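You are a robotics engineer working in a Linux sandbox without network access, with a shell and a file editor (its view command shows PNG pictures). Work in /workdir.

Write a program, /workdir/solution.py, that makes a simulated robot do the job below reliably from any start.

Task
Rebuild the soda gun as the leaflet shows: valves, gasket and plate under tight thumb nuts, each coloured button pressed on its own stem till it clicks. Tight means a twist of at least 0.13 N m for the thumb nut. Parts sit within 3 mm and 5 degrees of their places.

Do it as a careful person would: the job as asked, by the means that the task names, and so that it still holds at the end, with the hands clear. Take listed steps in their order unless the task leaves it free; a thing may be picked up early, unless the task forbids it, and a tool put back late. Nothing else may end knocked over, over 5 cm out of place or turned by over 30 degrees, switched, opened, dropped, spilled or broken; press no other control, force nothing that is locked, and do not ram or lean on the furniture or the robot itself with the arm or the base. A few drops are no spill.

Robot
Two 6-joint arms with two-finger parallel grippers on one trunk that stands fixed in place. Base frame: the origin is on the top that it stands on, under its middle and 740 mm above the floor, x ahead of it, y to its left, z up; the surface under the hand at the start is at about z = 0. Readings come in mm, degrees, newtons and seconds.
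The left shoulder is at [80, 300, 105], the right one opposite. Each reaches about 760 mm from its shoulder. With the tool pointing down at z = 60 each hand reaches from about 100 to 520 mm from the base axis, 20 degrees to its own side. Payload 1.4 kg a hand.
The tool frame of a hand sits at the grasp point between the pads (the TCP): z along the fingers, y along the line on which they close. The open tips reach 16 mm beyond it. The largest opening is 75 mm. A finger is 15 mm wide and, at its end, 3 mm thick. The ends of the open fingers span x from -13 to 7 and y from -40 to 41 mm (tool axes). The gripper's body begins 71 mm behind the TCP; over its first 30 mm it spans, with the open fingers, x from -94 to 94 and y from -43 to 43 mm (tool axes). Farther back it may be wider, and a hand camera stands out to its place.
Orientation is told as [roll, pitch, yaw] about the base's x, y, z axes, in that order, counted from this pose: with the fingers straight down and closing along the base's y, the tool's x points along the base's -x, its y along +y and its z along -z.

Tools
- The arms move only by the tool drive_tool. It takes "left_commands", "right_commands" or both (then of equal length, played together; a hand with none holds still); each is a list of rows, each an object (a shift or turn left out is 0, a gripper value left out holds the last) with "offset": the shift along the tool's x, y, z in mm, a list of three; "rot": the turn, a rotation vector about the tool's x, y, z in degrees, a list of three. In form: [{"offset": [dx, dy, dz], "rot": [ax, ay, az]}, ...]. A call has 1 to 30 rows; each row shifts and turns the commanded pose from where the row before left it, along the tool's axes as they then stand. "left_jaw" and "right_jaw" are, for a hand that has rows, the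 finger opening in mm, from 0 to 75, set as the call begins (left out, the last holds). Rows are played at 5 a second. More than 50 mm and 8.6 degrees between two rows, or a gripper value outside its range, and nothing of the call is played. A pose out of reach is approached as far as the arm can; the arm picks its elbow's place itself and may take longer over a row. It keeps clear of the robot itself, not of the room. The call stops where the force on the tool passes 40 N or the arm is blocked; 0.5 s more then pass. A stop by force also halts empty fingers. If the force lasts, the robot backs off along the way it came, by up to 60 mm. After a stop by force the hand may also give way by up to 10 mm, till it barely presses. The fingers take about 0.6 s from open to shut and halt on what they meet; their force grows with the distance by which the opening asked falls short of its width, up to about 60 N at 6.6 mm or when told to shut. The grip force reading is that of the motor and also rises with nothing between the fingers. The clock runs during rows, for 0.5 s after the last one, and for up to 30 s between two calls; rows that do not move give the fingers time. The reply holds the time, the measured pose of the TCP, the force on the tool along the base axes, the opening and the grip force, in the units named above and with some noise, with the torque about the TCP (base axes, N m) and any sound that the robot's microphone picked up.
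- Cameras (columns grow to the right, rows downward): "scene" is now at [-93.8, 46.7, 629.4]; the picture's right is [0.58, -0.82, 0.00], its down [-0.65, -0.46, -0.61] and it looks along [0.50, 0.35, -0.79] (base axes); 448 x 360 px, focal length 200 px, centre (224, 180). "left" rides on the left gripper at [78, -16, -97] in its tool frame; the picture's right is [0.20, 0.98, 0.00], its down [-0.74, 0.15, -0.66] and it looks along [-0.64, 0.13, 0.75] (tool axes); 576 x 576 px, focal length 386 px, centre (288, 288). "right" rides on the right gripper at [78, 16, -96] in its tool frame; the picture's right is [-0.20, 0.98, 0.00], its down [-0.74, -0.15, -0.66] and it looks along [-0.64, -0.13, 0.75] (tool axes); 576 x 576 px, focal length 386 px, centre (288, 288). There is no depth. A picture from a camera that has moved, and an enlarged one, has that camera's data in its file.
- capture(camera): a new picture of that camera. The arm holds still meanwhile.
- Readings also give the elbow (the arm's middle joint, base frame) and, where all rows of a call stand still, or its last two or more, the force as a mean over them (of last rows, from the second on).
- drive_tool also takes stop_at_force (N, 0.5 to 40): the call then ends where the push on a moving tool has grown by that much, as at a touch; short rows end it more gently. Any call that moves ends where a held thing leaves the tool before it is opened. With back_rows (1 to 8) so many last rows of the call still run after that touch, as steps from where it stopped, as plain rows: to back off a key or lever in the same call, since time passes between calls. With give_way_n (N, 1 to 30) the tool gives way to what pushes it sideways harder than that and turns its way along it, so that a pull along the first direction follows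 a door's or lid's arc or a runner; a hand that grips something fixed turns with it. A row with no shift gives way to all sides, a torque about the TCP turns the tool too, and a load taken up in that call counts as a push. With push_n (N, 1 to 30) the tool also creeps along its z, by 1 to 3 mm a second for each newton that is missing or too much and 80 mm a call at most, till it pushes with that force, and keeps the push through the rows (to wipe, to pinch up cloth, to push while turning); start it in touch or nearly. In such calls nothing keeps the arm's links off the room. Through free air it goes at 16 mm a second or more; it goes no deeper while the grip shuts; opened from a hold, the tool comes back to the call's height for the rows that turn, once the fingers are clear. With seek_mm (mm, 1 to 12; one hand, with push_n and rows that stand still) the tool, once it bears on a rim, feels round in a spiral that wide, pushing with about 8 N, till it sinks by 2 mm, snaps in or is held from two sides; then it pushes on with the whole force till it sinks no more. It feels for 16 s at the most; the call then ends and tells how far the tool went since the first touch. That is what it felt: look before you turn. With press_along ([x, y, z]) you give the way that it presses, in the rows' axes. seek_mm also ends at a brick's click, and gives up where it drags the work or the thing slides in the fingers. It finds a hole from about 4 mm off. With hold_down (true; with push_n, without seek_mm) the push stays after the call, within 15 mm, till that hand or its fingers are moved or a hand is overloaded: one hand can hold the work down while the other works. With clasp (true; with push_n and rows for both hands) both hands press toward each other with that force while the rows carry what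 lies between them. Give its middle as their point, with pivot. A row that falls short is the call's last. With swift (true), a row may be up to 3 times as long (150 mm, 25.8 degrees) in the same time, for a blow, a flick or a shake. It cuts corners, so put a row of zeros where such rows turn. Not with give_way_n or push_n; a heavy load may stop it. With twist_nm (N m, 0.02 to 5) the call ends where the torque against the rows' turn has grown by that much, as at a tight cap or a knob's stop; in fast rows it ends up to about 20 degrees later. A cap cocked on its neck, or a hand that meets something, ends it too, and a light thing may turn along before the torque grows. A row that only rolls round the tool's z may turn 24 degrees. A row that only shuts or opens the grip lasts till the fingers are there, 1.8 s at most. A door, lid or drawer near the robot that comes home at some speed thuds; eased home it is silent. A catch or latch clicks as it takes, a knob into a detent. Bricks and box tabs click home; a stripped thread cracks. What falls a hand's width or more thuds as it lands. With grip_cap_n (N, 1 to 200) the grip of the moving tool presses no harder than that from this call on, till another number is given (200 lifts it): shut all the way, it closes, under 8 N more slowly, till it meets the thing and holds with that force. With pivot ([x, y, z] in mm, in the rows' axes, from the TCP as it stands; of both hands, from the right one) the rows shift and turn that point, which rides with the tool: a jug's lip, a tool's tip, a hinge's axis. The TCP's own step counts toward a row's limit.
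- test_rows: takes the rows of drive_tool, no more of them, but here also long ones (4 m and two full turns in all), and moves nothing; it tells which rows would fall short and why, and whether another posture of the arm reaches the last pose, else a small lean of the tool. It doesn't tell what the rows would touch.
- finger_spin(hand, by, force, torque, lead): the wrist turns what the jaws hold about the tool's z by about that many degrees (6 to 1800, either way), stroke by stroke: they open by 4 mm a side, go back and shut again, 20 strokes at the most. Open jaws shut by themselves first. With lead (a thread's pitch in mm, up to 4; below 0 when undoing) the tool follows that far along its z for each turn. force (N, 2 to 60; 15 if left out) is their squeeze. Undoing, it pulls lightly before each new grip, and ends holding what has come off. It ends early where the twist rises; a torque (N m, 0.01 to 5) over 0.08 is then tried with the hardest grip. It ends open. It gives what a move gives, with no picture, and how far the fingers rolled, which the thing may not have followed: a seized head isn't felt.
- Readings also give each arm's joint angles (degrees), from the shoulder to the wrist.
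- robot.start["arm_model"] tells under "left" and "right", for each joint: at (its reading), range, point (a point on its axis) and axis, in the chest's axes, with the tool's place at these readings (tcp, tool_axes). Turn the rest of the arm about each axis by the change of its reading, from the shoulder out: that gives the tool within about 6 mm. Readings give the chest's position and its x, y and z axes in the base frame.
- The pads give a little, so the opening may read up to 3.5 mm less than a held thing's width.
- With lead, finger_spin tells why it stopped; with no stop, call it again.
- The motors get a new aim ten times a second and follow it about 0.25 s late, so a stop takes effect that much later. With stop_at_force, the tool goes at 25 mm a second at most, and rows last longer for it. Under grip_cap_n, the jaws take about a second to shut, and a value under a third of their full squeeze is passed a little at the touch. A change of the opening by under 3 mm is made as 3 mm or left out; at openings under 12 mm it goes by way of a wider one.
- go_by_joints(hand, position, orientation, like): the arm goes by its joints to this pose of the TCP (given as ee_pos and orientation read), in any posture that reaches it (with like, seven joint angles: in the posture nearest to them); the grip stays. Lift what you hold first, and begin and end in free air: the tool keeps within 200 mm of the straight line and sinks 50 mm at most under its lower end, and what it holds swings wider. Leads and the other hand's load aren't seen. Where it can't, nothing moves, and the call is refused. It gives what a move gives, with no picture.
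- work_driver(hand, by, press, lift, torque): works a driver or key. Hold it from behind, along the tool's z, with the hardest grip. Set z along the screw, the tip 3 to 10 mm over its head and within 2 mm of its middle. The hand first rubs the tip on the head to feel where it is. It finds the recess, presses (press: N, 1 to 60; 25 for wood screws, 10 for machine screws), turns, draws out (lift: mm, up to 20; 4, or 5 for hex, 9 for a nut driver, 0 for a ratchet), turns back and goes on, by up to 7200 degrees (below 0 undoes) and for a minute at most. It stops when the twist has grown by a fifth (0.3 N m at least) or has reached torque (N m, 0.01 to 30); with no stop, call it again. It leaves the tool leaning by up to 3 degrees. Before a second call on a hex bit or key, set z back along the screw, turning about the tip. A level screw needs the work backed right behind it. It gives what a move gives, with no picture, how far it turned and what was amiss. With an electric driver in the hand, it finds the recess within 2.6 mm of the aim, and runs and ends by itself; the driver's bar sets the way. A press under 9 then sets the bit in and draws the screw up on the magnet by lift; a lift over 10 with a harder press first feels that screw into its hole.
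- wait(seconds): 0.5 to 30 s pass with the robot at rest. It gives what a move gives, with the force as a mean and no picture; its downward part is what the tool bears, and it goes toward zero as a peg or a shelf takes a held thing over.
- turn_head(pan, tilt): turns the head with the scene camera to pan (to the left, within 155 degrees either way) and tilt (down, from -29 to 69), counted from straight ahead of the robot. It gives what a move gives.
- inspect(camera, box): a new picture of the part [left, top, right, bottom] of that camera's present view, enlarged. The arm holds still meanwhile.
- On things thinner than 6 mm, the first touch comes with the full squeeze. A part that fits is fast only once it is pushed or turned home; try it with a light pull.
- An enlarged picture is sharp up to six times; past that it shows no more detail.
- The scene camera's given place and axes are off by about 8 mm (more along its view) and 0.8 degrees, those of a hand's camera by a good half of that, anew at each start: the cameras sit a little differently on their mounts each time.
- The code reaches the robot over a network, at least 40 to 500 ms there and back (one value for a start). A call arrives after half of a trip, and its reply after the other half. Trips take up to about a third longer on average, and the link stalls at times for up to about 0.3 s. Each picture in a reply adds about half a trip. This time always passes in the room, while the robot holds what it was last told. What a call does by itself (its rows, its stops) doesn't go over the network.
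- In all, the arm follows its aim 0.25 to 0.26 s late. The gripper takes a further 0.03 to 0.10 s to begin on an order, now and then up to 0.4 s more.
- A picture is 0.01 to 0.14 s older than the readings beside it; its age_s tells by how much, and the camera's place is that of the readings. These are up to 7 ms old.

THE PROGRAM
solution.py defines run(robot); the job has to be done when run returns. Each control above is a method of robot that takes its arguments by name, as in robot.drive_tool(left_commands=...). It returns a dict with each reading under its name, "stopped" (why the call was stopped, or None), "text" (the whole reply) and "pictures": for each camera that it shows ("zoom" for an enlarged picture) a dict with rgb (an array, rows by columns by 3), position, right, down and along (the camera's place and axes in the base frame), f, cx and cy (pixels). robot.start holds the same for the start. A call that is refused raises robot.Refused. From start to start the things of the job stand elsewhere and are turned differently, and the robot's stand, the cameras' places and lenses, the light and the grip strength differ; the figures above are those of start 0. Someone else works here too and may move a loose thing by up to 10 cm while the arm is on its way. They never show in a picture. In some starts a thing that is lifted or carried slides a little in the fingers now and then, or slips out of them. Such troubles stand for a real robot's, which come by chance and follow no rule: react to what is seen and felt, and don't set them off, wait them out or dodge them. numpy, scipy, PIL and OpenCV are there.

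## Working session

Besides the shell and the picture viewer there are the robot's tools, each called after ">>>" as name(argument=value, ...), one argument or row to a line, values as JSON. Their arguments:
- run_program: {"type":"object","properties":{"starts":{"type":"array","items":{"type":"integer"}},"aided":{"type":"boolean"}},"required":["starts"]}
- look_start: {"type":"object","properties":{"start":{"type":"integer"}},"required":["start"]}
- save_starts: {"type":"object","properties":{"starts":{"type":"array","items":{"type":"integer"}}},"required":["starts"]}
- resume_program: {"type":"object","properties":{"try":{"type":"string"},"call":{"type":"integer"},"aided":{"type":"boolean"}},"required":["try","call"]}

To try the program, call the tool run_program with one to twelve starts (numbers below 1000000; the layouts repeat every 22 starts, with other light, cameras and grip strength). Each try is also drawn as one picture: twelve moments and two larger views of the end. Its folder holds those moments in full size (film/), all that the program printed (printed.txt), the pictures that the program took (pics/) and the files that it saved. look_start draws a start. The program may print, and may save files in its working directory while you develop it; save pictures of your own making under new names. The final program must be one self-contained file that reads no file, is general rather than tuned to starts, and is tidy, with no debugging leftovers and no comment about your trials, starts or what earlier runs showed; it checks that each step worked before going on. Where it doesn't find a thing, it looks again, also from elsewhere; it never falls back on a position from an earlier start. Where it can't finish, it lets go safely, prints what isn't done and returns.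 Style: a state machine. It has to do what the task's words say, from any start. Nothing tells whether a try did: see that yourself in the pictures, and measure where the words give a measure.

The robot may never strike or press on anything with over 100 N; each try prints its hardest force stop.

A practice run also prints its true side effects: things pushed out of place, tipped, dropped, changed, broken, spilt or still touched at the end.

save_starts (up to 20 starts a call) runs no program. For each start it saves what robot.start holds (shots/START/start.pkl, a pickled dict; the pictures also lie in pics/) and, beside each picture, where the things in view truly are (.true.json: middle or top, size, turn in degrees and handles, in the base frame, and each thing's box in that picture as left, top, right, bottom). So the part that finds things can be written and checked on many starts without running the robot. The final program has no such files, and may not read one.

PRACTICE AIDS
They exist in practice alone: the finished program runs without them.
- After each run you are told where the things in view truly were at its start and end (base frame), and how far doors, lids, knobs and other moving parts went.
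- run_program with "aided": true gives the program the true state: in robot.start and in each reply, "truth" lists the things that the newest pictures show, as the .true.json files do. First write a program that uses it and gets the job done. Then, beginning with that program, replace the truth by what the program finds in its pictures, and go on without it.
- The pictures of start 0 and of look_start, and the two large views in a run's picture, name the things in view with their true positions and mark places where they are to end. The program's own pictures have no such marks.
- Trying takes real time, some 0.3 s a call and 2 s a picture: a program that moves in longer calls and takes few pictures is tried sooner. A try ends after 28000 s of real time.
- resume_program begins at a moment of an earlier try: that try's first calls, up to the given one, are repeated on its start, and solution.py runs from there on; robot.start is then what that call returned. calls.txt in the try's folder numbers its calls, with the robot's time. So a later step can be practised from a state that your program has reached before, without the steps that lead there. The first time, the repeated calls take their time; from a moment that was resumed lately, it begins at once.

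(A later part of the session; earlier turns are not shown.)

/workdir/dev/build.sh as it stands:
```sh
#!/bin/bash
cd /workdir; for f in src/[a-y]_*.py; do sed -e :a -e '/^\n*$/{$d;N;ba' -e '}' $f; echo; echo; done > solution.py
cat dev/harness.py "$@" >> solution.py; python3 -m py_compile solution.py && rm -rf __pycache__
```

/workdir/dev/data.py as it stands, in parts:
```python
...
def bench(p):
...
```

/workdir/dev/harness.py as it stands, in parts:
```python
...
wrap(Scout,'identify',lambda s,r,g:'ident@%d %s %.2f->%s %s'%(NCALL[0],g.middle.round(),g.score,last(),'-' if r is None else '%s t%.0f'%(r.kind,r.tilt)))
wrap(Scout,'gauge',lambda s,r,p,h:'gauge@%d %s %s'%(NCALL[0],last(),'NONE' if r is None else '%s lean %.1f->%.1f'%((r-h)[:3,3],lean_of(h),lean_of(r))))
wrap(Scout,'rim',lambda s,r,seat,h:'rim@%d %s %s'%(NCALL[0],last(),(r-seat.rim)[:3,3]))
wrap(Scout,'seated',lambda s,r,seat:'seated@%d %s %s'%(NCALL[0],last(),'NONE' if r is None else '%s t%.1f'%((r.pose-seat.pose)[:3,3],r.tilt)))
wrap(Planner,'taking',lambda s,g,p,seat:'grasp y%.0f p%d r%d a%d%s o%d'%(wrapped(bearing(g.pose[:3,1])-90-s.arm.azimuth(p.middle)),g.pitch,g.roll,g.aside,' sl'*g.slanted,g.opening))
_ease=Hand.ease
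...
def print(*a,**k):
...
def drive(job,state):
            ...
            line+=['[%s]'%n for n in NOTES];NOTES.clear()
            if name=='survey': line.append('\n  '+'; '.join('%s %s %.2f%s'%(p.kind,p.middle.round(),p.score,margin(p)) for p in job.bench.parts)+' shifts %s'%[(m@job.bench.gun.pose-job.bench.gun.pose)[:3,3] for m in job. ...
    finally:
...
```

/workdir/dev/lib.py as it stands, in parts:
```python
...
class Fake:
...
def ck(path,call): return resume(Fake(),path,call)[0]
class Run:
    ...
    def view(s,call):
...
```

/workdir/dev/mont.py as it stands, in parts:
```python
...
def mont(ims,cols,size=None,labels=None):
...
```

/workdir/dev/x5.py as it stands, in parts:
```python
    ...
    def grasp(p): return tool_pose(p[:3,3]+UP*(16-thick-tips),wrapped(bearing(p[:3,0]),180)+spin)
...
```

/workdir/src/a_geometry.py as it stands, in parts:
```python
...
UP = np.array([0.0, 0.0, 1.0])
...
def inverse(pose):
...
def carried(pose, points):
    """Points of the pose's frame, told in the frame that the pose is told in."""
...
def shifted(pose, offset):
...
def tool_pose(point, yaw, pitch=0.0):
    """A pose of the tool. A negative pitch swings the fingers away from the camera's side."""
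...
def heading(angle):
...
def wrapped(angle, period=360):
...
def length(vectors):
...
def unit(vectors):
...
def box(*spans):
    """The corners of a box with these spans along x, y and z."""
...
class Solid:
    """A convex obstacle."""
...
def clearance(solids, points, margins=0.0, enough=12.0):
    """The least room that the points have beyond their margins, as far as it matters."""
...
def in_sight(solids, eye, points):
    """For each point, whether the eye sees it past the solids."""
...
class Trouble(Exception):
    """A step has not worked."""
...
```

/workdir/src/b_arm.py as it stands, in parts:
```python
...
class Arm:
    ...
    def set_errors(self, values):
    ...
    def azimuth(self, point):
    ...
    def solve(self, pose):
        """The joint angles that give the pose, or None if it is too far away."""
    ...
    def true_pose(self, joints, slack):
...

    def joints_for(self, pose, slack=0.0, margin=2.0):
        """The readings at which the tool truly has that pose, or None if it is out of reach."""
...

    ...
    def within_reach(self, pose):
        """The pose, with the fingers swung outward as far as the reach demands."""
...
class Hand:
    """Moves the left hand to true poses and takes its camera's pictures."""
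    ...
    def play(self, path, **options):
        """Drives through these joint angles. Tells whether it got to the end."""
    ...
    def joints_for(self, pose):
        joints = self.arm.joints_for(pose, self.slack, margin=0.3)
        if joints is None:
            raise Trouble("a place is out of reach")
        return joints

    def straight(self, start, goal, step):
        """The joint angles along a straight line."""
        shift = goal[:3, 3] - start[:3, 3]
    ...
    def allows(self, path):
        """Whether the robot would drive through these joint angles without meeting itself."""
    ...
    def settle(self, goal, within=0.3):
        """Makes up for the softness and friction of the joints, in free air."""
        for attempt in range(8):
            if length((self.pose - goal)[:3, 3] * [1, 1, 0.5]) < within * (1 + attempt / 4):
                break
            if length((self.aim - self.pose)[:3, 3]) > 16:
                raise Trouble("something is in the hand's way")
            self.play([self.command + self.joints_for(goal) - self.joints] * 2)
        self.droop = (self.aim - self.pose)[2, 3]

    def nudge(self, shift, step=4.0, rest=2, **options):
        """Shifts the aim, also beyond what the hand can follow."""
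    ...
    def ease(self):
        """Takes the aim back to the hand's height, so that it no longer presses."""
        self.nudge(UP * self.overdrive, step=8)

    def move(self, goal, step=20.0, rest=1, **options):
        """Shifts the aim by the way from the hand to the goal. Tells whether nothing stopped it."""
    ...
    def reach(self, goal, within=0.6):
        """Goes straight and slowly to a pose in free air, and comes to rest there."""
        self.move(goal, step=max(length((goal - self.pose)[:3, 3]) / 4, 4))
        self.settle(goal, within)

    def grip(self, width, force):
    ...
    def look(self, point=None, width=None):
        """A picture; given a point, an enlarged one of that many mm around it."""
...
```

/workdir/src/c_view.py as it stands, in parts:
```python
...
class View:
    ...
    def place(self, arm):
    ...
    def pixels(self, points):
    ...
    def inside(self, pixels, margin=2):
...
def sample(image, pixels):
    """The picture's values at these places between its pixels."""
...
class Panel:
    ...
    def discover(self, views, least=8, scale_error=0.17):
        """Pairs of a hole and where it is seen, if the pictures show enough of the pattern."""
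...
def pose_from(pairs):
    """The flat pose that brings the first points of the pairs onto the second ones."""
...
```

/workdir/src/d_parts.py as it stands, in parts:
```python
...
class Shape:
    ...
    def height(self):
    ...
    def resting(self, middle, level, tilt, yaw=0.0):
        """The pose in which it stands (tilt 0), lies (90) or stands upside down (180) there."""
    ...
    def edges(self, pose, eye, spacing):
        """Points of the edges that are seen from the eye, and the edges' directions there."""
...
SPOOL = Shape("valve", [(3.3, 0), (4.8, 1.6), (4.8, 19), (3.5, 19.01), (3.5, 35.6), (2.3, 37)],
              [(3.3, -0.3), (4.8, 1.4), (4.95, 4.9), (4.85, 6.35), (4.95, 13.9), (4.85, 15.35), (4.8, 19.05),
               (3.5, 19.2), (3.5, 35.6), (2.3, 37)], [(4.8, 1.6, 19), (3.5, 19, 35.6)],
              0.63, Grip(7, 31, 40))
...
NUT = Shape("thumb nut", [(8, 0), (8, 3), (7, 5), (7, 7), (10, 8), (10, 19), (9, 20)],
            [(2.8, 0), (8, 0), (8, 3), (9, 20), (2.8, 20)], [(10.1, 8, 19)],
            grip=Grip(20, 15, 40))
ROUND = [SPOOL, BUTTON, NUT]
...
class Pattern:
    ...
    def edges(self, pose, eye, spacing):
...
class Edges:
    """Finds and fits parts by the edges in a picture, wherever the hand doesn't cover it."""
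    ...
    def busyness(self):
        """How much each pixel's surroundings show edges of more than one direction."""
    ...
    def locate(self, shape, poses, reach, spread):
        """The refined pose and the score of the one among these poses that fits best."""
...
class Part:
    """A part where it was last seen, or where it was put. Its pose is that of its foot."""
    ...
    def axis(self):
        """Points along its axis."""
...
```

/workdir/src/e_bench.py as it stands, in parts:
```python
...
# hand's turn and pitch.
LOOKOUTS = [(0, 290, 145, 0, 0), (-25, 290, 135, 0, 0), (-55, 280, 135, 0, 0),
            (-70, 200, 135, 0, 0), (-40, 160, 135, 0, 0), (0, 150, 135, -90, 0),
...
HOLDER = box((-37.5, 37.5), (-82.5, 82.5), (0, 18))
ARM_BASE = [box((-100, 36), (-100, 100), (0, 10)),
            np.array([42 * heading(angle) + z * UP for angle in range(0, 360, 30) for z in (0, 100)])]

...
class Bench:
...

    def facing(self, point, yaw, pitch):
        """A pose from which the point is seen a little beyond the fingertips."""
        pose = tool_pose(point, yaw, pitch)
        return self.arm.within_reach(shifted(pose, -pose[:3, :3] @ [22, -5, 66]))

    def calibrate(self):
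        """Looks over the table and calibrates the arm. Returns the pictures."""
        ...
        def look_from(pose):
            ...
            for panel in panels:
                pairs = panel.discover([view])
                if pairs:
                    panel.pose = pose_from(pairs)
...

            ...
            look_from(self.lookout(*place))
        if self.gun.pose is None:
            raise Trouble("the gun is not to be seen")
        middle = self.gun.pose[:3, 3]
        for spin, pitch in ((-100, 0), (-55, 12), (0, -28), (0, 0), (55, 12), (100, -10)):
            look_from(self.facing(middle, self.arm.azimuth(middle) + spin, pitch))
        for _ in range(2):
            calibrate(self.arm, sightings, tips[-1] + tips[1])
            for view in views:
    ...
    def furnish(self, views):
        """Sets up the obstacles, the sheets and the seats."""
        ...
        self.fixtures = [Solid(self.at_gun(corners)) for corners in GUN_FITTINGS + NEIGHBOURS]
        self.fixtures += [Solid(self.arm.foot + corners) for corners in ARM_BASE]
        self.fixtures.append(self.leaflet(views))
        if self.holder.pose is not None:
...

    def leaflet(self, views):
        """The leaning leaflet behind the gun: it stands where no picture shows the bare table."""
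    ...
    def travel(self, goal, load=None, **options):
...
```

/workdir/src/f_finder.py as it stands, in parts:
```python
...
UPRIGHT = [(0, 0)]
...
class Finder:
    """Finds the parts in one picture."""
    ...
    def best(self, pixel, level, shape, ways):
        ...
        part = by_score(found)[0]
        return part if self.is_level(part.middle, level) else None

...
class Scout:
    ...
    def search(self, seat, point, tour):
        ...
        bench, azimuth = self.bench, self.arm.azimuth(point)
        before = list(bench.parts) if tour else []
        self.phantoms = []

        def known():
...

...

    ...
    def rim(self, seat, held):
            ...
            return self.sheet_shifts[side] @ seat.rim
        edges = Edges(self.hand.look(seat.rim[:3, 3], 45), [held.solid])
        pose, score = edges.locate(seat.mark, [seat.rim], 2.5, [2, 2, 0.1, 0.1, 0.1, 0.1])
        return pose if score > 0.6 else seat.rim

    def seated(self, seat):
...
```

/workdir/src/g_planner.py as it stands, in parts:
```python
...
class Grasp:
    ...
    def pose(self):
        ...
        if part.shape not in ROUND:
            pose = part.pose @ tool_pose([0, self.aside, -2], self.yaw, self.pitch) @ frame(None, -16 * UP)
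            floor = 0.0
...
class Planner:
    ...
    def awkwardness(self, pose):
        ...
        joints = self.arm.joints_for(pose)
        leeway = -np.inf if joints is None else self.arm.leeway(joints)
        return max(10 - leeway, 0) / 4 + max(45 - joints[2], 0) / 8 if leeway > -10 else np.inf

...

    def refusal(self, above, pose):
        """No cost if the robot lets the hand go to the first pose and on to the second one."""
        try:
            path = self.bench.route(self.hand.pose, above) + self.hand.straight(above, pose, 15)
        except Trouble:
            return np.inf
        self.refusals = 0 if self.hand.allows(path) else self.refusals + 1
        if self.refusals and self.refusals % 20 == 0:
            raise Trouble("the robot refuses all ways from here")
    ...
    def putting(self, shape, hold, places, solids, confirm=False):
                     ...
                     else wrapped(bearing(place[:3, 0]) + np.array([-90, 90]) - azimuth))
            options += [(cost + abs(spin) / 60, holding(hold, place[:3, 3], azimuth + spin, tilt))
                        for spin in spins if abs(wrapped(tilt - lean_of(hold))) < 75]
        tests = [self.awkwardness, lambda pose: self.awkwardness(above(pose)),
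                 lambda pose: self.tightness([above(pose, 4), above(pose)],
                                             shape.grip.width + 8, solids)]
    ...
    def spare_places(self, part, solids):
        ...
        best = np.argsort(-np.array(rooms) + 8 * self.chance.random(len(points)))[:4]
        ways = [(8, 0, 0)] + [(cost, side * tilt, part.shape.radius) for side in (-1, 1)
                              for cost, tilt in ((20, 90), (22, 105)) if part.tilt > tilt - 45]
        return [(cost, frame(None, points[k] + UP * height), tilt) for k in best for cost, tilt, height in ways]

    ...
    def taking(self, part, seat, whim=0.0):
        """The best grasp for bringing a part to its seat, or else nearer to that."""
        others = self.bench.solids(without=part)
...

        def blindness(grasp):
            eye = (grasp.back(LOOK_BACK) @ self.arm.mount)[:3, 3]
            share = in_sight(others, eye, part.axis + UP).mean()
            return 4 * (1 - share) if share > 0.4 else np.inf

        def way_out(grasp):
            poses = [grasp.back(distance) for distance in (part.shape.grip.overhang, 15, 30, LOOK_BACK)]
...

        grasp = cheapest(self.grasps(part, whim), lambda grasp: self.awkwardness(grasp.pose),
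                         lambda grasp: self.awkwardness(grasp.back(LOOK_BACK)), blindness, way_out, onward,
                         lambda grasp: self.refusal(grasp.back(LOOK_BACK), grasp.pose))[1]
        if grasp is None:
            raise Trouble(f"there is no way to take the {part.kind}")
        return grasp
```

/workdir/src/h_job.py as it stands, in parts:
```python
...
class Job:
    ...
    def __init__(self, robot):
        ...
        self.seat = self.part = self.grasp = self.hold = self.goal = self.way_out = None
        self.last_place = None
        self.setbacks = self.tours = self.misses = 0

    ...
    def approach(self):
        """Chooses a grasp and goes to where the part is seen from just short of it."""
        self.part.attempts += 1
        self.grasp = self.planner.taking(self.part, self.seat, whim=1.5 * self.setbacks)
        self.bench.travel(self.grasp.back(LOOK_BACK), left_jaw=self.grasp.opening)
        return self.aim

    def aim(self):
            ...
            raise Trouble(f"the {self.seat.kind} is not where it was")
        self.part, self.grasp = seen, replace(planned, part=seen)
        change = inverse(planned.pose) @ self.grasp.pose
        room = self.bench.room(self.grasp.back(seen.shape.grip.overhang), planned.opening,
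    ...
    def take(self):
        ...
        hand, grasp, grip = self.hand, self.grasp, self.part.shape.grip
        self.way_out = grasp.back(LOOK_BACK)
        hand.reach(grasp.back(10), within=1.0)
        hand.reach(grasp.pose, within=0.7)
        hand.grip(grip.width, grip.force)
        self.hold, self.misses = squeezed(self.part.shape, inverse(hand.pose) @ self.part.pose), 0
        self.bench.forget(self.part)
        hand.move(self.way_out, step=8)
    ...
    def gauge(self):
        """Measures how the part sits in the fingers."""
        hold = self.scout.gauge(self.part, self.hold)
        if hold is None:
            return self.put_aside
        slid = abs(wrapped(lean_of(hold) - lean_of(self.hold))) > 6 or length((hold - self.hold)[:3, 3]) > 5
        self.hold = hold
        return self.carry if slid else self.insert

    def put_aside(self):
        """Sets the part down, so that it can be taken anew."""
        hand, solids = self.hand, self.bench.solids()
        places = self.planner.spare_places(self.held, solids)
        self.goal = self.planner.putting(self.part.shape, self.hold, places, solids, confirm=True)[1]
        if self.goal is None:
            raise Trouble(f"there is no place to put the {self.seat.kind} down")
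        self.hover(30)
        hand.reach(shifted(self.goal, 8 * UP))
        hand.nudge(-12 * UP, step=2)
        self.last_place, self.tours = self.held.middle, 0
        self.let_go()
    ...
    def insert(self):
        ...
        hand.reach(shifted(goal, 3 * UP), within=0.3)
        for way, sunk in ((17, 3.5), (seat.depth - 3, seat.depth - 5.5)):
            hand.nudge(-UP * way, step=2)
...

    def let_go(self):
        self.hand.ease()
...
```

View /workdir/out/a.png

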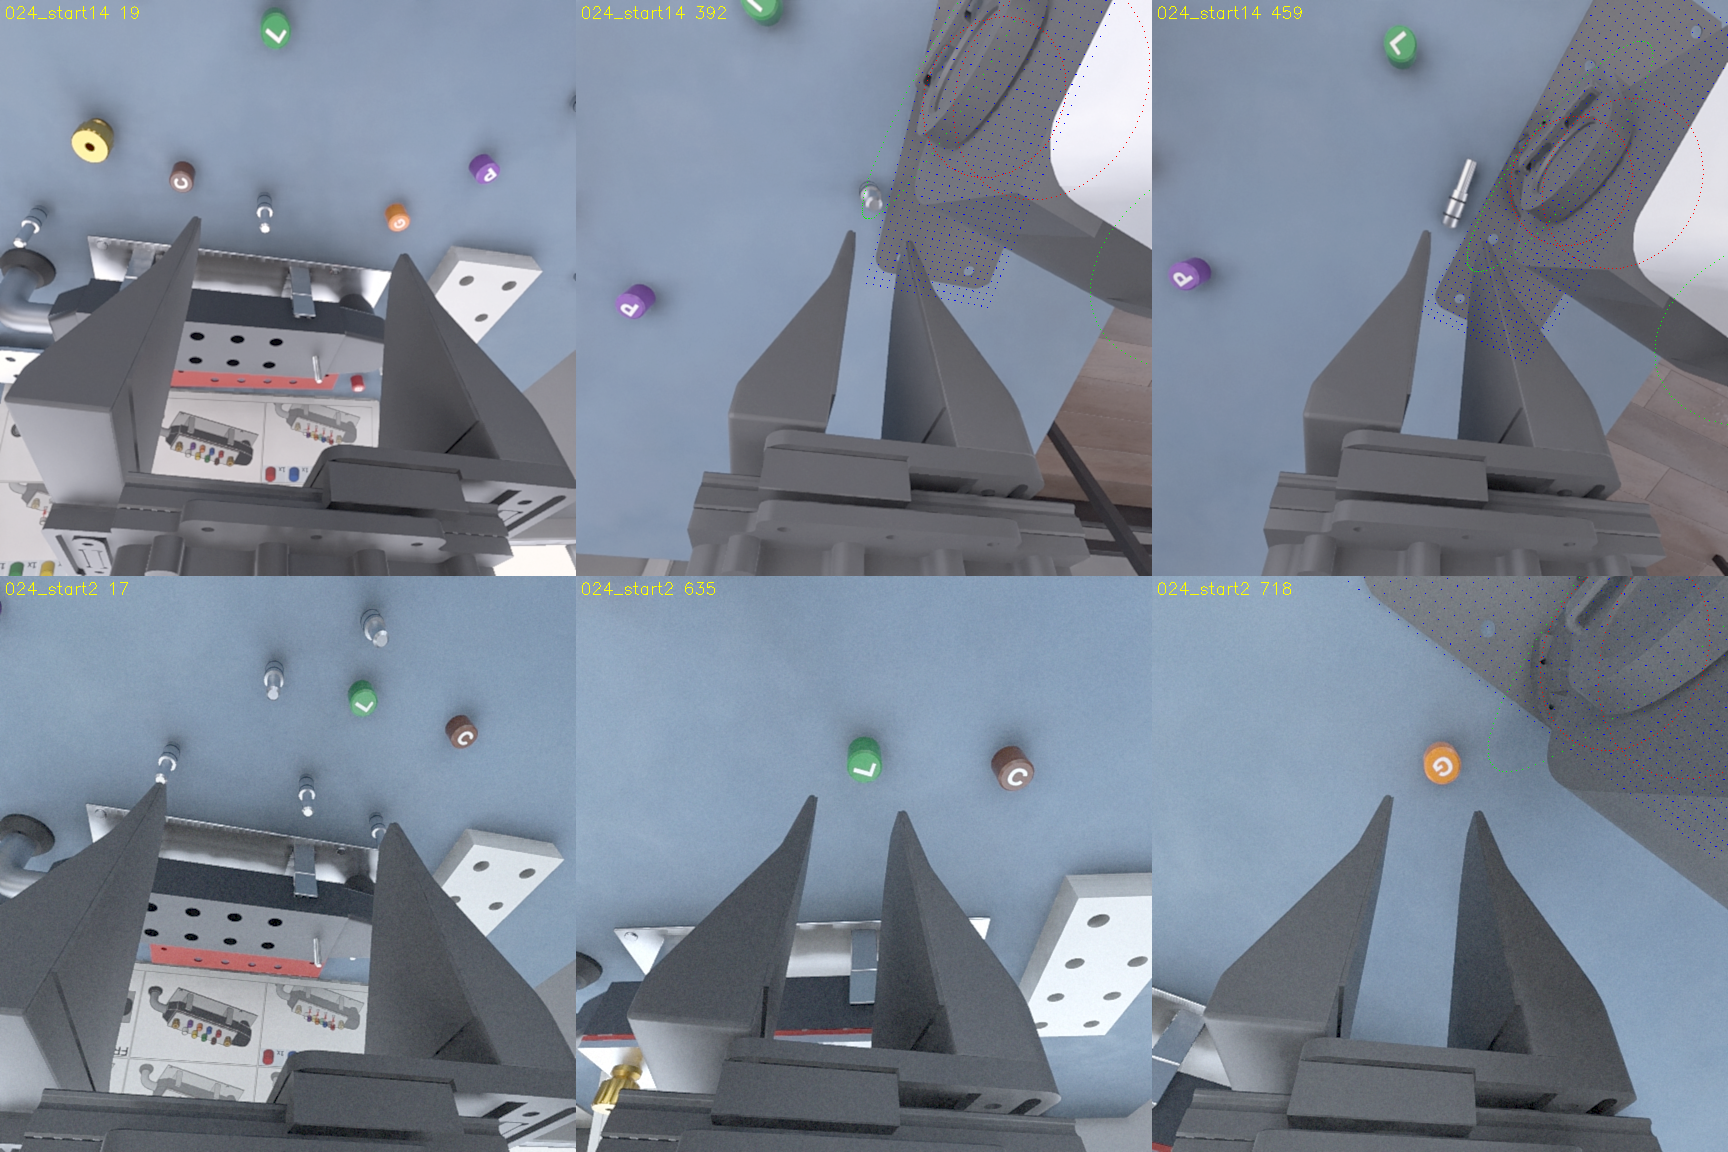

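```bash
cd /workdir; sed -i "s/wrap(Scout,'gauge',lambda s,r,p,h:/wrap(Scout,'gauge',lambda s,r,p,h,t:/" dev/harness.py; OMP_NUM_THREADS=1 python3 dev/t19.py
```

```text
gauge@373 1.07 [-0.51 -0.29 -1.31] lean 57.7->58.2 cam dir [0.99 0.   0.14] eye [206.63 262.34 100.69] tool z [ 0.84 -0.11 -0.54] hold [22.54 -0.   28.6 ]
gauge@373 1.02 [-0.26 -0.37 -1.6 ] lean 57.7->59.2 cam dir [0.99 0.01 0.13] eye [207.54 266.01 100.96] tool z [ 0.83 -0.11 -0.54] hold [22.54 -0.   28.6 ]
```

View /workdir/out/a.png

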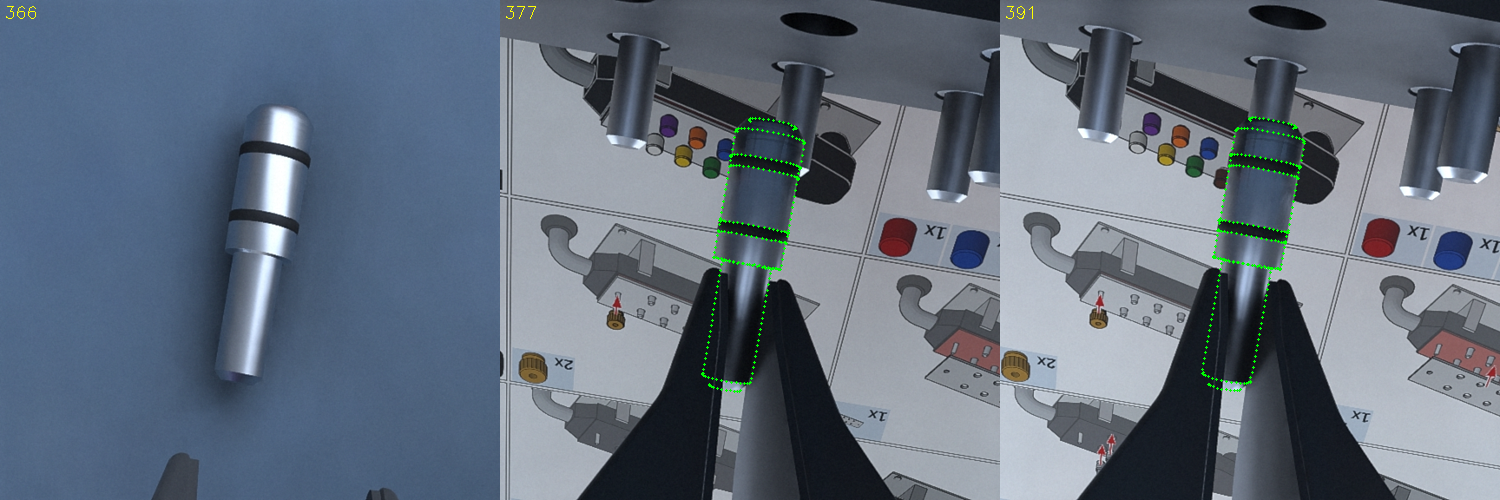

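```bash
cd /workdir; python3 - <<'E'
import re,glob
for f in sorted(glob.glob('runs/024_*/trace.txt')):
    t=open(f).read()
    for m in re.finditer(r'lean (\S+)\] INSERT:(\d+) \[rim@\d+ (\S+) (\[[^\]]*\])\] \*\* the (.*?) has not gone in\s+RECOVER:\d+ \[down (\[[^\]]*\]) od (\S+) F(\[[^\]]*\])\](.{0,260})',t,re.S):
        nxt=re.search(r'\*\* [^\n]*|CHECK|PRESS',m[9])
        print(f.split('/')[1],m[2],m[5],'lean',m[1],'rim',m[3],m[4],'down',m[6],'od',m[7],'F',m[8],'->',nxt[0] if nxt else '?')
E
```

```text
024_start1 160 valve lean -0.2->0.2 rim 1.13 [ 0.7 -0.1  0. ] down [-0.6  0.2 18.3] od 12 F [1.3, -0.7, 8.5] -> CHECK
024_start10 135 valve lean -19.4->-19.0 rim 1.07 [-0.7  0.4  0. ] down [ 0.1  1.4 11.2] od 23 F [2.7, -4.9, 12.7] -> ?
024_start14 88 valve lean -19.2->-19.7 rim 1.11 [-0.5 -0.5  0. ] down [ 0.3  2.  11.4] od 21 F [1.3, -3.1, 8.5] -> ** the valve has not gone in
024_start14 234 valve lean 16.1->16.8 rim 0.73 [ 0.4 -0.2  0. ] down [ 2.4 -0.2 19.7] od 13 F [1.4, 0.0, 8.2] -> CHECK
024_start4 97 valve lean 32.0->32.5 rim 1.13 [-0.5  0.2  0. ] down [ 6.9  1.5 19.8] od 14 F [-0.6, 0.4, 5.4] -> ** the valve has not gone in
024_start4 237 valve lean 7.7->8.2 rim 1.13 [ 0.3 -0.   0. ] down [ 2.2 -0.3 19.8] od 14 F [2.3, -0.4, 9.4] -> CHECK
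```

```bash
cd /workdir; python3 - <<'E'
def edit(p,*pairs):
    s=open(p).read()
    for a,b in pairs:
        assert s.count(a)==1,(p,a,s.count(a))
        s=s.replace(a,b)
    open(p,'w').write(s)
edit('src/b_arm.py',
('''        for attempt in range(8):
            if length((self.pose - goal)[:3, 3] * [1, 1, 0.5]) < within * (1 + attempt / 4):
                break
            if length((self.aim - self.pose)[:3, 3]) > 16:
                raise Trouble("something is in the hand's way")
            self.play([self.command + self.joints_for(goal) - self.joints] * 2)
''','''        made_up = np.zeros(3)
        for attempt in range(8):
            miss = (goal - self.pose)[:3, 3]
            if length(miss * [1, 1, 0.5]) < within * (1 + attempt / 4):
                break
            made_up += miss
            if length(made_up) > 15 or not self.play([self.command + self.joints_for(goal) - self.joints] * 2):
                raise Trouble("something is in the hand's way")
'''),
('self.nudge(UP * self.overdrive, step=8)','self.nudge(UP * max(self.overdrive, 0), step=8)'),
('''        self.move(goal, step=max(length((goal - self.pose)[:3, 3]) / 4, 4))
''','''        if not self.move(goal, step=max(length((goal - self.pose)[:3, 3]) / 4, 4)):
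            raise Trouble("the arm was held up on its way")
'''),
('''    def joints_for(self, pose, slack=0.0, margin=2.0):''','''    def links(self, joints):
        """The angles that the links truly stand at, erring by 3 mm towards the arm's foot."""
        pose = self.true_pose(joints, 0)
        links = self.solve(shifted(pose, -3 * heading(self.azimuth(pose[:3, 3]))))
        return joints if links is None else links

    def joints_for(self, pose, slack=0.0, margin=2.0):'''))
edit('src/e_bench.py',
('''ARM_BASE = [box((-100, 36), (-100, 100), (0, 10)),
            np.array([42 * heading(angle) + z * UP for angle in range(0, 360, 30) for z in (0, 100)])]''',
'''ARM_BASE = np.r_[box((-100, 37), (-102, 102), (0, 12)), box((-100, 37), (-42, 42), [68])]'''),
('self.fixtures += [Solid(self.arm.foot + corners) for corners in ARM_BASE]\n        self.fixtures.append(self.leaflet(views))',
 'self.fixtures += [Solid(self.arm.foot + ARM_BASE), self.leaflet(views)]'),
('pairs = panel.discover([view])\n','pairs = panel.discover([view], 7)\n'),
('''        if self.gun.pose is None:
            raise Trouble("the gun is not to be seen")
        middle = self.gun.pose[:3, 3]
''','''        glimpse = max((self.gun.discover([view], 5) for view in views), key=len)
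        if not glimpse:
            raise Trouble("the gun is not to be seen")
        middle = pose_from(glimpse)[:3, 3]
'''),
('''        for _ in range(2):
            calibrate(''','''        if self.gun.pose is None:
            raise Trouble("the gun's bores are not to be made out")
        for _ in range(2):
            calibrate('''),
('LOOKOUTS = [(0, 290, 145, 0, 0), (-25,','LOOKOUTS = [(0, 220, 145, 0, 0), (0, 290, 145, 0, 0), (-25,'))
edit('src/g_planner.py',
('''        leeway = -np.inf if joints is None else self.arm.leeway(joints)
''','''        if joints is None:
            return np.inf
        leeway = self.arm.leeway(joints)
        if leeway < 35:
            leeway = min(leeway, self.arm.leeway(self.arm.links(joints)))
'''),
('''        """No cost if the robot lets the hand go to the first pose and on to the second one."""
''','''        """No cost if the robot lets the hand go to the first pose and on to the second one.

        Near its own arm the robot is also asked about the way that the hand will truly take.
        """
'''),
('''        self.refusals = 0 if self.hand.allows(path) else self.refusals + 1
''','''        paths = [path]
        if self.arm.leeway(path[-1]) < 45:
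            paths.append(path[:-7] + [self.arm.links(joints) for joints in path[-7:]])
        self.refusals = 0 if all(map(self.hand.allows, paths)) else self.refusals + 1
'''),
('[0, self.aside, -2]','[0, self.aside, -3.5]'),
('[above(pose, 4), above(pose)]','[above(pose, 4 + shape.grip.overhang), above(pose)]'),
('''        ways = [(8, 0, 0)] + [(cost, side * tilt, part.shape.radius) for side in (-1, 1)
                              for cost, tilt in ((20, 90), (22, 105)) if part.tilt > tilt - 45]
''','''        ways = [(8, 0, 0)] + [(cost, side * tilt, part.shape.radius)
                              for side in (-1, 1) for cost, tilt in ((20, 90), (22, 105))]
'''),
('''            options += [(cost + abs(spin) / 60, holding(hold, place[:3, 3], azimuth + spin, tilt))
                        for spin in spins if abs(wrapped(tilt - lean_of(hold))) < 75]
''','''            pitch = abs(wrapped(tilt - lean_of(hold)))
            options += [(cost + abs(spin) / 60 + max(pitch - 24, 0) / 7,
                         holding(hold, place[:3, 3], azimuth + spin, tilt)) for spin in spins if pitch < 75]
'''))
edit('src/f_finder.py',
('''        edges = Edges(self.hand.look(seat.rim[:3, 3], 45), [held.solid])
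        pose, score = edges.locate(seat.mark, [seat.rim], 2.5, [2, 2, 0.1, 0.1, 0.1, 0.1])
        return pose if score > 0.6 else seat.rim
''','''        view = self.hand.look(seat.rim[:3, 3], 45)
        pose, score = Edges(view, [held.solid]).locate(seat.mark, [seat.rim], 2.5, [2, 2, 0.1, 0.1, 0.1, 0.1])
        # Along a flat line of sight, what looks like a shift may as well be a difference in height.
        sight, weights = unit(pose[:3, 3] - view.eye), np.array([1, 1, 9])
        slide = (weights * sight) @ (seat.rim - pose)[:3, 3] / ((weights * sight) @ sight)
        return shifted(pose, slide * sight) if score > 0.6 else seat.rim
'''))
edit('src/h_job.py',
('''        self.last_place = None
''','''        self.last_place, self.regauged = None, False
'''),
('''        self.hold, self.misses = squeezed(self.part.shape, inverse(hand.pose) @ self.part.pose), 0
''','''        self.hold = squeezed(self.part.shape, inverse(hand.pose) @ self.part.pose)
        self.misses, self.regauged = 0, False
'''),
('''        hold = self.scout.gauge(self.part, self.hold)
        if hold is None:
            return self.put_aside
        slid = abs(wrapped(lean_of(hold) - lean_of(self.hold))) > 6 or length((hold - self.hold)[:3, 3]) > 5
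        self.hold = hold
        return self.carry if slid else self.insert
''','''        before, hold = self.hold, self.scout.gauge(self.part, self.hold, trust=0.01)
        if not self.regauged and (hold is None or self.misses >= 2):
            return self.regauge
        if hold is not None:
            self.hold = hold
        if abs(wrapped(lean_of(self.hold) - lean_of(before))) > 6 or length((self.hold - before)[:3, 3]) > 5:
            raise Trouble(f"the {self.seat.kind} has slid in the fingers")
        return self.insert

    def regauge(self):
        """Measures that once more over the bare table, where the part shows best."""
        self.regauged = True
        self.hover_aside()
        hold = self.scout.gauge(self.part, self.hold, trust=0.002)
        if hold is None:
            return self.put_aside
        self.hold = hold
        return self.carry
'''),
('''        hand, solids = self.hand, self.bench.solids()
        places = self.planner.spare_places(self.held, solids)
        self.goal = self.planner.putting(self.part.shape, self.hold, places, solids, confirm=True)[1]
        if self.goal is None:
            raise Trouble(f"there is no place to put the {self.seat.kind} down")
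        self.hover(30)
        hand.reach(shifted(self.goal, 8 * UP))
        hand.nudge(-12 * UP, step=2)
''','''        self.hover_aside()
        self.hand.reach(shifted(self.goal, 8 * UP))
        self.hand.nudge(-12 * UP, step=2)
'''),
('(seat.depth - 3, seat.depth - 5.5)','(seat.depth - 3, seat.depth - seat.shape.grip.overhang - 4.5)'),
('''    def let_go(self):''','''    def hover_aside(self):
        """Carries the part over a spare place, or else over the one that it was taken from."""
        solids = self.bench.solids()
        places = self.planner.spare_places(self.part, solids)
        goal = self.planner.putting(self.part.shape, self.hold, places, solids, confirm=True)[1]
        self.goal = self.grasp.pose if goal is None else goal
        self.hover(30)

    def let_go(self):'''))
edit('dev/harness.py',
("+' gun %s'%job.bench.gun.pose[:2,3])","+' gun %s'%job.bench.gun.pose[:2,3] if job.bench.seats else '')"),
("JOB=[]\n","""_settle=Hand.settle
def _spysettle(self,goal,*a,**k):
    m=(goal-self.pose)[:3,3]; n=NCALL[0]; _settle(self,goal,*a,**k)
    if length(m)>8 or NCALL[0]-n>6: NOTES.append('settle@%d %s in %d'%(n,m,NCALL[0]-n))
Hand.settle=_spysettle
JOB=[]
"""))
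E
sed -n 2p runs/024_start9/trace.txt | cut -c1-1500; grep -n '\*\*' runs/024_start9/trace.txt | cut -c1-330 | head; OMP_NUM_THREADS=1 python3 -c "
import sys; sys.path.insert(0,'/workdir/dev')
from lib import *
R=Run('024_start9'); T={}
for v in R.D['views'][:40]:
    for t in v['truth']:
        if 'spool' in t['name']: T[tuple(np.round(t['centre']))]=t.get('tilt')
print(T)
for v in R.D['views'][:45]:
    V=R.view(v['call']); p=V.pixels(np.array([389,404,21.])); 
    if V.inside(p): print(v['call'],p.round(),V.eye.round(),end='; ')
"
```

```text
  gasket [475. 351.  13.] 1.00; plate [476. 130.  14.] 1.00; valve [285. 308.  19.] 0.93; thumb nut [260. 134.  10.] 0.95; valve [398. 159.  19.] 0.87; blue button [246.  26.   7.] 0.92 col -13/16; yellow button [391.  77.   7.] 0.97 col -12/19; thumb nut [127.  42.  10.] 0.89; brown button [195. 191.   7.] 0.94 col -14/16; valve [210. 249.  19.] 0.90; valve [230. 220.  18.] 0.91; red button [229. 327.   7.] 0.99 col -13/14; valve [247. 268.  19.] 0.92; green button [239. 406.   7.] 0.91 col -13/48; valve [193. 379.  18.] 0.88; orange button [317. 644.   7.] 0.96 col -12/48; purple button [358. 581.   7.] 0.95 col -13/24; valve [414. 354.  18.] 0.93; white button [503. 620.   7.] 0.86 col -16/16; valve [379. 229.  22.] 0.83 shifts [array([ 0.5, -0.5, -0.5]), array([ 0.8,  0.1, -0.4])] gun [349.7 280.2]
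10:  CHOOSE:247 APPROACH:247 ** there is no way to take the valve
12:  CHOOSE:247 APPROACH:247 ** there is no way to take the valve
14:  CHOOSE:247 APPROACH:247 ** there is no way to take the valve
16:  CHOOSE:248 APPROACH:248 ** there is no way to take the valve
18:  CHOOSE:249 APPROACH:249 ** there is no way to take the valve
20:  CHOOSE:250 APPROACH:250 ** there is no way to take the valve
22:  CHOOSE:251 APPROACH:251 ** there is no way to take the valve
24:  CHOOSE:252 APPROACH:252 ** there is no way to take the valve
26:  CHOOSE:253 APPROACH:253 ** there is no way to take the valve
28:  CHOOSE:254 APPROACH:254 ** there is no way to take the valve
{(np.float64(424.0), np.float64(354.0), np.float64(19.0)): 0, (np.float64(295.0), np.float64(308.0), np.float64(19.0)): 0, (np.float64(408.0), np.float64(159.0), np.float64(19.0)): 0, (np.float64(220.0), np.float64(249.0), np.float64(19.0)): 0, (np.float64(240.0), np.float64(220.0), np.float64(19.0)): 0, (np.float64(257.0), np.float64(268.0), np.float64(19.0)): 0, (np.float64(202.0), np.float64(379.0), np.float64(19.0)): 0, (np.float64(389.0), np.float64(404.0), np.float64(22.0)): 0, (np.float64(375.0), np.float64(319.0), np.float64(99.0)): 0, (np.float64(375.0), np.float64(322.0), np.float64(65.0)): 0}
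2 [424. 235.] [271. 278. 246.]
18 [357. 372.] [129. 280. 237.]
22 [ 42. 306.] [130. 337. 236.]
28 [ 10. 167.] [209. 416. 237.]
30 [247. 260.] [244. 343. 237.]
32 [261.  84.] [333. 383. 233.]
38 [459.  18.] [365. 321. 221.]
46 [252. 114.] [381. 468. 237.]
49 [317. 334.] [437. 164. 233.]
51 [504.  63.] [266. 262. 280.]
57 [504. 154.] [233. 274. 184.]
59 [480. 189.] [302. 270. 234.]
61 [335. 313.] [354. 250. 242.]
63 [199. 246.] [390. 195. 216.]
69 [147. 489.] [377. 195. 206.]
96 [424. 168.] [344. 323. 182.]
```

```bash
cd /workdir; cat > dev/t20.py <<'E'
import sys; sys.path.insert(0,'/workdir/dev')
from lib import *
R=Run('024_start9'); ims=[];labs=[]
for c in (2,30,32,38,46,49,61,63):
    V=R.view(c); P=SPOOL.resting(np.array([389,404.,0]),3,0); p=V.pixels(carried(P,UP*18)).round().astype(int)
    im=cv2.copyMakeBorder(V.rgb[...,::-1],70,70,70,70,cv2.BORDER_CONSTANT)[p[1]:p[1]+140,p[0]:p[0]+140]
    im=cv2.resize(im,None,fx=3,fy=3,interpolation=cv2.INTER_CUBIC)
    for q in (V.pixels(carried(P,[[0,0,0],[0,0,37]]))-p+70.5)*3: cv2.circle(im,q.round().astype(int).tolist(),2,(0,255,0),-1)
    ims.append(im); labs.append(str(c))
cv2.imwrite('out/a.png',mont(ims,4,None,labs))
E
OMP_NUM_THREADS=1 python3 dev/t20.py
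```

```text
(no output)
```

View /workdir/out/a.png

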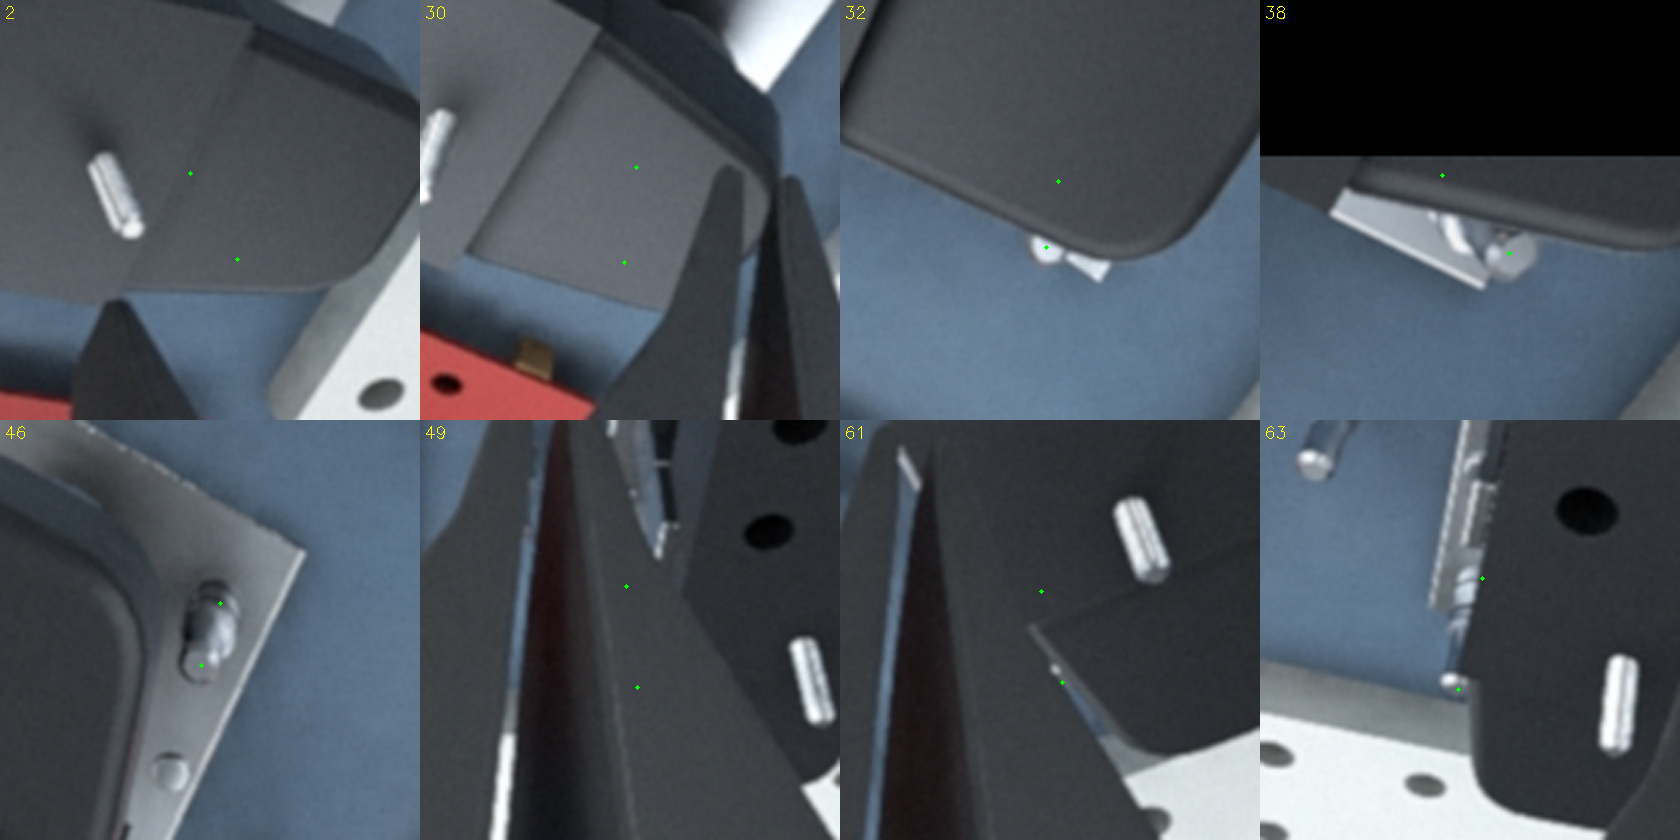

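```bash
cd /workdir; cat >> dev/lib.py <<'E'
def rebuilt(name):
    """job with the bench refurnished from the survey pictures, and those views"""
    R=Run(name); c=min(int(f[2:-4]) for f in os.listdir('runs/'+name) if f.startswith('ck')); job=ck(name,c); b=job.bench
    old=job.hand.arm.base[:3,3].copy(); job.hand.arm.set_errors(R.D['values']); d=job.hand.arm.base[:3,3]-old
    for p in (b.gun,b.holder,*b.covers.values()):
        if p.pose is not None: p.pose=shifted(p.pose,d)
    views=[R.view(v['call']) for v in R.D['views'] if v['call']<=c and v['focal']<450][:30]
    b.parts=[]; b.furnish(views); job.hand.robot=Fake()
    T={}
    for v in R.D['views']:
        if v['call']<=c:
            for t in v['truth']:
                if any(k in t['name'] for k in ('spool','nut',' button')): T[tuple(np.round(t['centre']).tolist())]=t
    return job,views,T,R
E
cat > dev/t21.py <<'E'
import sys; sys.path.insert(0,'/workdir/dev')
from lib import *
job,views,T,R=rebuilt('024_start9'); b=job.bench
true=Part(SPOOL,SPOOL.resting(np.array([389,404.,0]),3,0))
print(inverse(b.gun.footing)@true.pose[:,3])
for v in views:
    f=Finder(b,v)
    if f.shows(true): print(v.call,'score',f.edges.search(SPOOL,true.pose,3)[1],'busy',sample(f.edges.busyness(),v.pixels(true.axis)).max(),[(p.shape.name,p.middle.round(),round(p.score,2)) for p in f.candidates(v.pixels(true.middle),ROUND,UPRIGHT,[0,3])])
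job.scout.take_stock(views)
print([(p.middle.round(),round(p.score,2),round(clearance(b.fixtures+b.ledges,p.axis[2:]),1)) for p in b.parts if p.shape is SPOOL])
b.parts=[p for p in b.parts if not(p.shape is SPOOL and p.middle[2]>20)]+[true]
t=time.time()
try: g=job.planner.taking(true,b.seats[0]); print(NOTES[-1])
except Trouble as e: print(e)
print(time.time()-t)
E
OMP_NUM_THREADS=1 python3 dev/t21.py
```

```text
[ 29.23 124.3    3.     1.  ]
38 score 0.6469623924910105 busy 0.3122122 []
46 score 0.547401107057379 busy 0.2723737 [('valve', array([389., 404.,  22.]), 0.55), ('button', array([391., 401.,  10.]), 0.4), ('thumb nut', array([385., 404.,  13.]), 0.35)]
[(array([295., 308.,  19.]), 0.93, 12.0), (array([408., 159.,  19.]), 0.87, 12.0), (array([220., 249.,  19.]), 0.9, 12.0), (array([240., 220.,  18.]), 0.91, 12.0), (array([256., 268.,  19.]), 0.92, 12.0), (array([203., 378.,  18.]), 0.88, 12.0), (array([424., 354.,  18.]), 0.93, 12.0), (array([389., 229.,  22.]), 0.83, np.float64(-0.7))]
there is no way to take the valve
18.20188546180725
```

```bash
cd /workdir; cat > dev/ed.py <<'E'
def edit(p,*pairs):
    p='/workdir/'+p; s=open(p).read()
    for a,b in pairs:
        assert s.count(a)==1,(p,a,s.count(a))
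        s=s.replace(a,b)
    open(p,'w').write(s)
E
cd dev; python3 - <<'E'
from ed import edit
edit('src/e_bench.py',
('''    def facing(self, point, yaw, pitch):
        """A pose from which the point is seen a little beyond the fingertips."""
        pose = tool_pose(point, yaw, pitch)
        return self.arm.within_reach(shifted(pose, -pose[:3, :3] @ [22, -5, 66]))
''','''    def facing(self, point, spin, pitch, distance=66):
        """A pose from which the point is seen a little beyond the fingertips."""
        pose = tool_pose(point, self.arm.azimuth(point) + spin, pitch)
        return shifted(pose, -pose[:3, :3] @ [22, -5, distance])
'''),
('look_from(self.facing(middle, self.arm.azimuth(middle) + spin, pitch))','look_from(self.arm.within_reach(self.facing(middle, spin, pitch)))'))
edit('src/f_finder.py',
('''        return part if self.is_level(part.middle, level) else None''',
'''        return part if self.is_level(part.middle, level) and clearance(self.solids, part.axis[2:]) > 2 else None'''),
('''        before = list(bench.parts) if tour else []
        self.phantoms = []
''','''        before, self.phantoms = (list(bench.parts), []) if tour else ([], self.phantoms)
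'''))
edit('src/g_planner.py',
('''    def refusal(self, above, pose):''','''    def blindness(self, pose, part):
        """The cost of not seeing all of a part from a pose."""
        eye = (pose @ self.arm.mount)[:3, 3]
        share = in_sight(self.bench.solids(without=part), eye, part.axis + UP).mean()
        return 4 * (1 - share) if share > 0.4 else np.inf

    def refusal(self, above, pose):'''),
('''        def blindness(grasp):
            eye = (grasp.back(LOOK_BACK) @ self.arm.mount)[:3, 3]
            share = in_sight(others, eye, part.axis + UP).mean()
            return 4 * (1 - share) if share > 0.4 else np.inf

''',''),
('''        """The best grasp for bringing a part to its seat, or else nearer to that."""''',
'''        """The best grasp for bringing a part to its seat, or else nearer to that; or None."""'''),
('''        grasp = cheapest(self.grasps(part, whim), lambda grasp: self.awkwardness(grasp.pose),
                         lambda grasp: self.awkwardness(grasp.back(LOOK_BACK)), blindness, way_out, onward,
                         lambda grasp: self.refusal(grasp.back(LOOK_BACK), grasp.pose))[1]
        if grasp is None:
            raise Trouble(f"there is no way to take the {part.kind}")
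        return grasp
''','''        return cheapest(self.grasps(part, whim), lambda grasp: self.awkwardness(grasp.pose),
                        lambda grasp: self.awkwardness(grasp.back(LOOK_BACK)),
                        lambda grasp: min(self.blindness(grasp.back(LOOK_BACK), part), 7), way_out, onward,
                        lambda grasp: self.refusal(grasp.back(LOOK_BACK), grasp.pose))[1]

    def vantage(self, part, grasp):
        """A pose from which a part is well seen: if it can be, just short of the grasp."""
        if grasp is not None and self.blindness(grasp.back(LOOK_BACK), part) < np.inf:
            return grasp.back(LOOK_BACK)
        options = [(abs(spin) / 100 + abs(pitch) / 20 + distance / 40,
                    self.bench.facing(part.middle, spin, pitch, distance))
                   for spin, pitch, distance in itertools.product(
                       range(-120, 121, 15), range(-30, 31, 15), (66, 90, 115))]
        pose = cheapest(options, lambda pose: 3 * self.blindness(pose, part), self.awkwardness,
                        lambda pose: 3 * self.tightness([shifted(pose, -8 * UP)], 30, self.bench.solids()),
                        lambda pose: self.refusal(pose, pose))[1]
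        if pose is None:
            raise Trouble(f"there is no way to see the {part.kind}")
        return pose
'''))
edit('src/h_job.py',
('''        """Chooses a grasp and goes to where the part is seen from just short of it."""
        self.part.attempts += 1
        self.grasp = self.planner.taking(self.part, self.seat, whim=1.5 * self.setbacks)
        self.bench.travel(self.grasp.back(LOOK_BACK), left_jaw=self.grasp.opening)
        return self.aim
''','''        """Chooses a grasp and goes to where the part is well seen. After three failures, seeks another."""
        self.part.attempts += 1
        if self.part.attempts > 3:
            self.scout.phantoms.append(self.part)
            self.lose(self.part)
            return self.choose
        self.grasp = self.planner.taking(self.part, self.seat, whim=1.5 * self.setbacks)
        self.bench.travel(self.planner.vantage(self.part, self.grasp),
                          left_jaw=self.grasp.opening if self.grasp else 30)
        return self.aim
'''),
('''        self.part, self.grasp = seen, replace(planned, part=seen)
''','''        if planned is None:
            raise Trouble(f"there is no way to take the {self.seat.kind}")
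        self.part, self.grasp = seen, replace(planned, part=seen)
'''),
('''        self.way_out = grasp.back(LOOK_BACK)
        hand.reach(grasp.back(10)''','''        if length((hand.pose - grasp.back(LOOK_BACK))[:3, 3]) > 20 or hand.pose[:3, 0] @ grasp.pose[:3, 0] < 0.97:
            self.bench.travel(grasp.back(LOOK_BACK))
        self.way_out = grasp.back(LOOK_BACK)
        hand.reach(grasp.back(10)'''))
edit('dev/harness.py',("lambda s,g,p,seat:'grasp y%.0f","lambda s,g,p,seat:'grasp NONE' if g is None else 'grasp y%.0f"))
E
cd ..; cat >> dev/t21.py <<'E'
p=job.planner.vantage(true,g); print(p[:3,3],(p@job.hand.arm.mount)[:3,3])
job,views,T,R=rebuilt('024_start14'); b=job.bench; job.scout.take_stock(views)
for p in b.parts:
    if length((p.middle-b.arm.foot)[:2])<150:
        t=time.time(); g=job.planner.taking(p,b.seats[0 if p.shape is SPOOL else 10 if p.shape is NUT else 12]); print(p.kind,p.middle,NOTES[-1],time.time()-t)
E
OMP_NUM_THREADS=1 python3 dev/t21.py
```

```text
[ 29.23 124.3    3.     1.  ]
38 score 0.6469623924910105 busy 0.3122122 []
46 score 0.547401107057379 busy 0.2723737 [('valve', array([389., 404.,  22.]), 0.55), ('button', array([391., 401.,  10.]), 0.4), ('thumb nut', array([385., 404.,  13.]), 0.35)]
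[(array([295., 308.,  19.]), 0.93, 12.0), (array([408., 159.,  19.]), 0.87, 12.0), (array([220., 249.,  19.]), 0.9, 12.0), (array([240., 220.,  18.]), 0.91, 12.0), (array([256., 268.,  19.]), 0.92, 12.0), (array([203., 378.,  18.]), 0.88, 12.0), (array([424., 354.,  18.]), 0.93, 12.0)]
grasp y0 p8 r0 a3 sl o19
13.756424188613892
[388.85 426.56  87.5 ] [388.4  341.12 186.78]
green button [167.24 285.37   7.  ] grasp y45 p0 r0 a0 o27 0.23810958862304688
thumb nut [136.06 214.38  10.  ] grasp y45 p0 r0 a0 o32 0.17248296737670898
valve [106.46 350.12  18.5 ] grasp y-42 p16 r10 a3 sl o19 20.109702348709106
```

```bash
cd /workdir; dev/build.sh && tail -3 solution.py | cut -c1-100
```

```text
    if 'arm_model' in robot.start: job=Job(Spy(robot)); return drive(job,job.survey)
    path,call=open('/workdir/dev/resume.txt').read().split()[:2]
    job,state=resume(robot,path,int(call)); drive(job,getattr(job,state))
```

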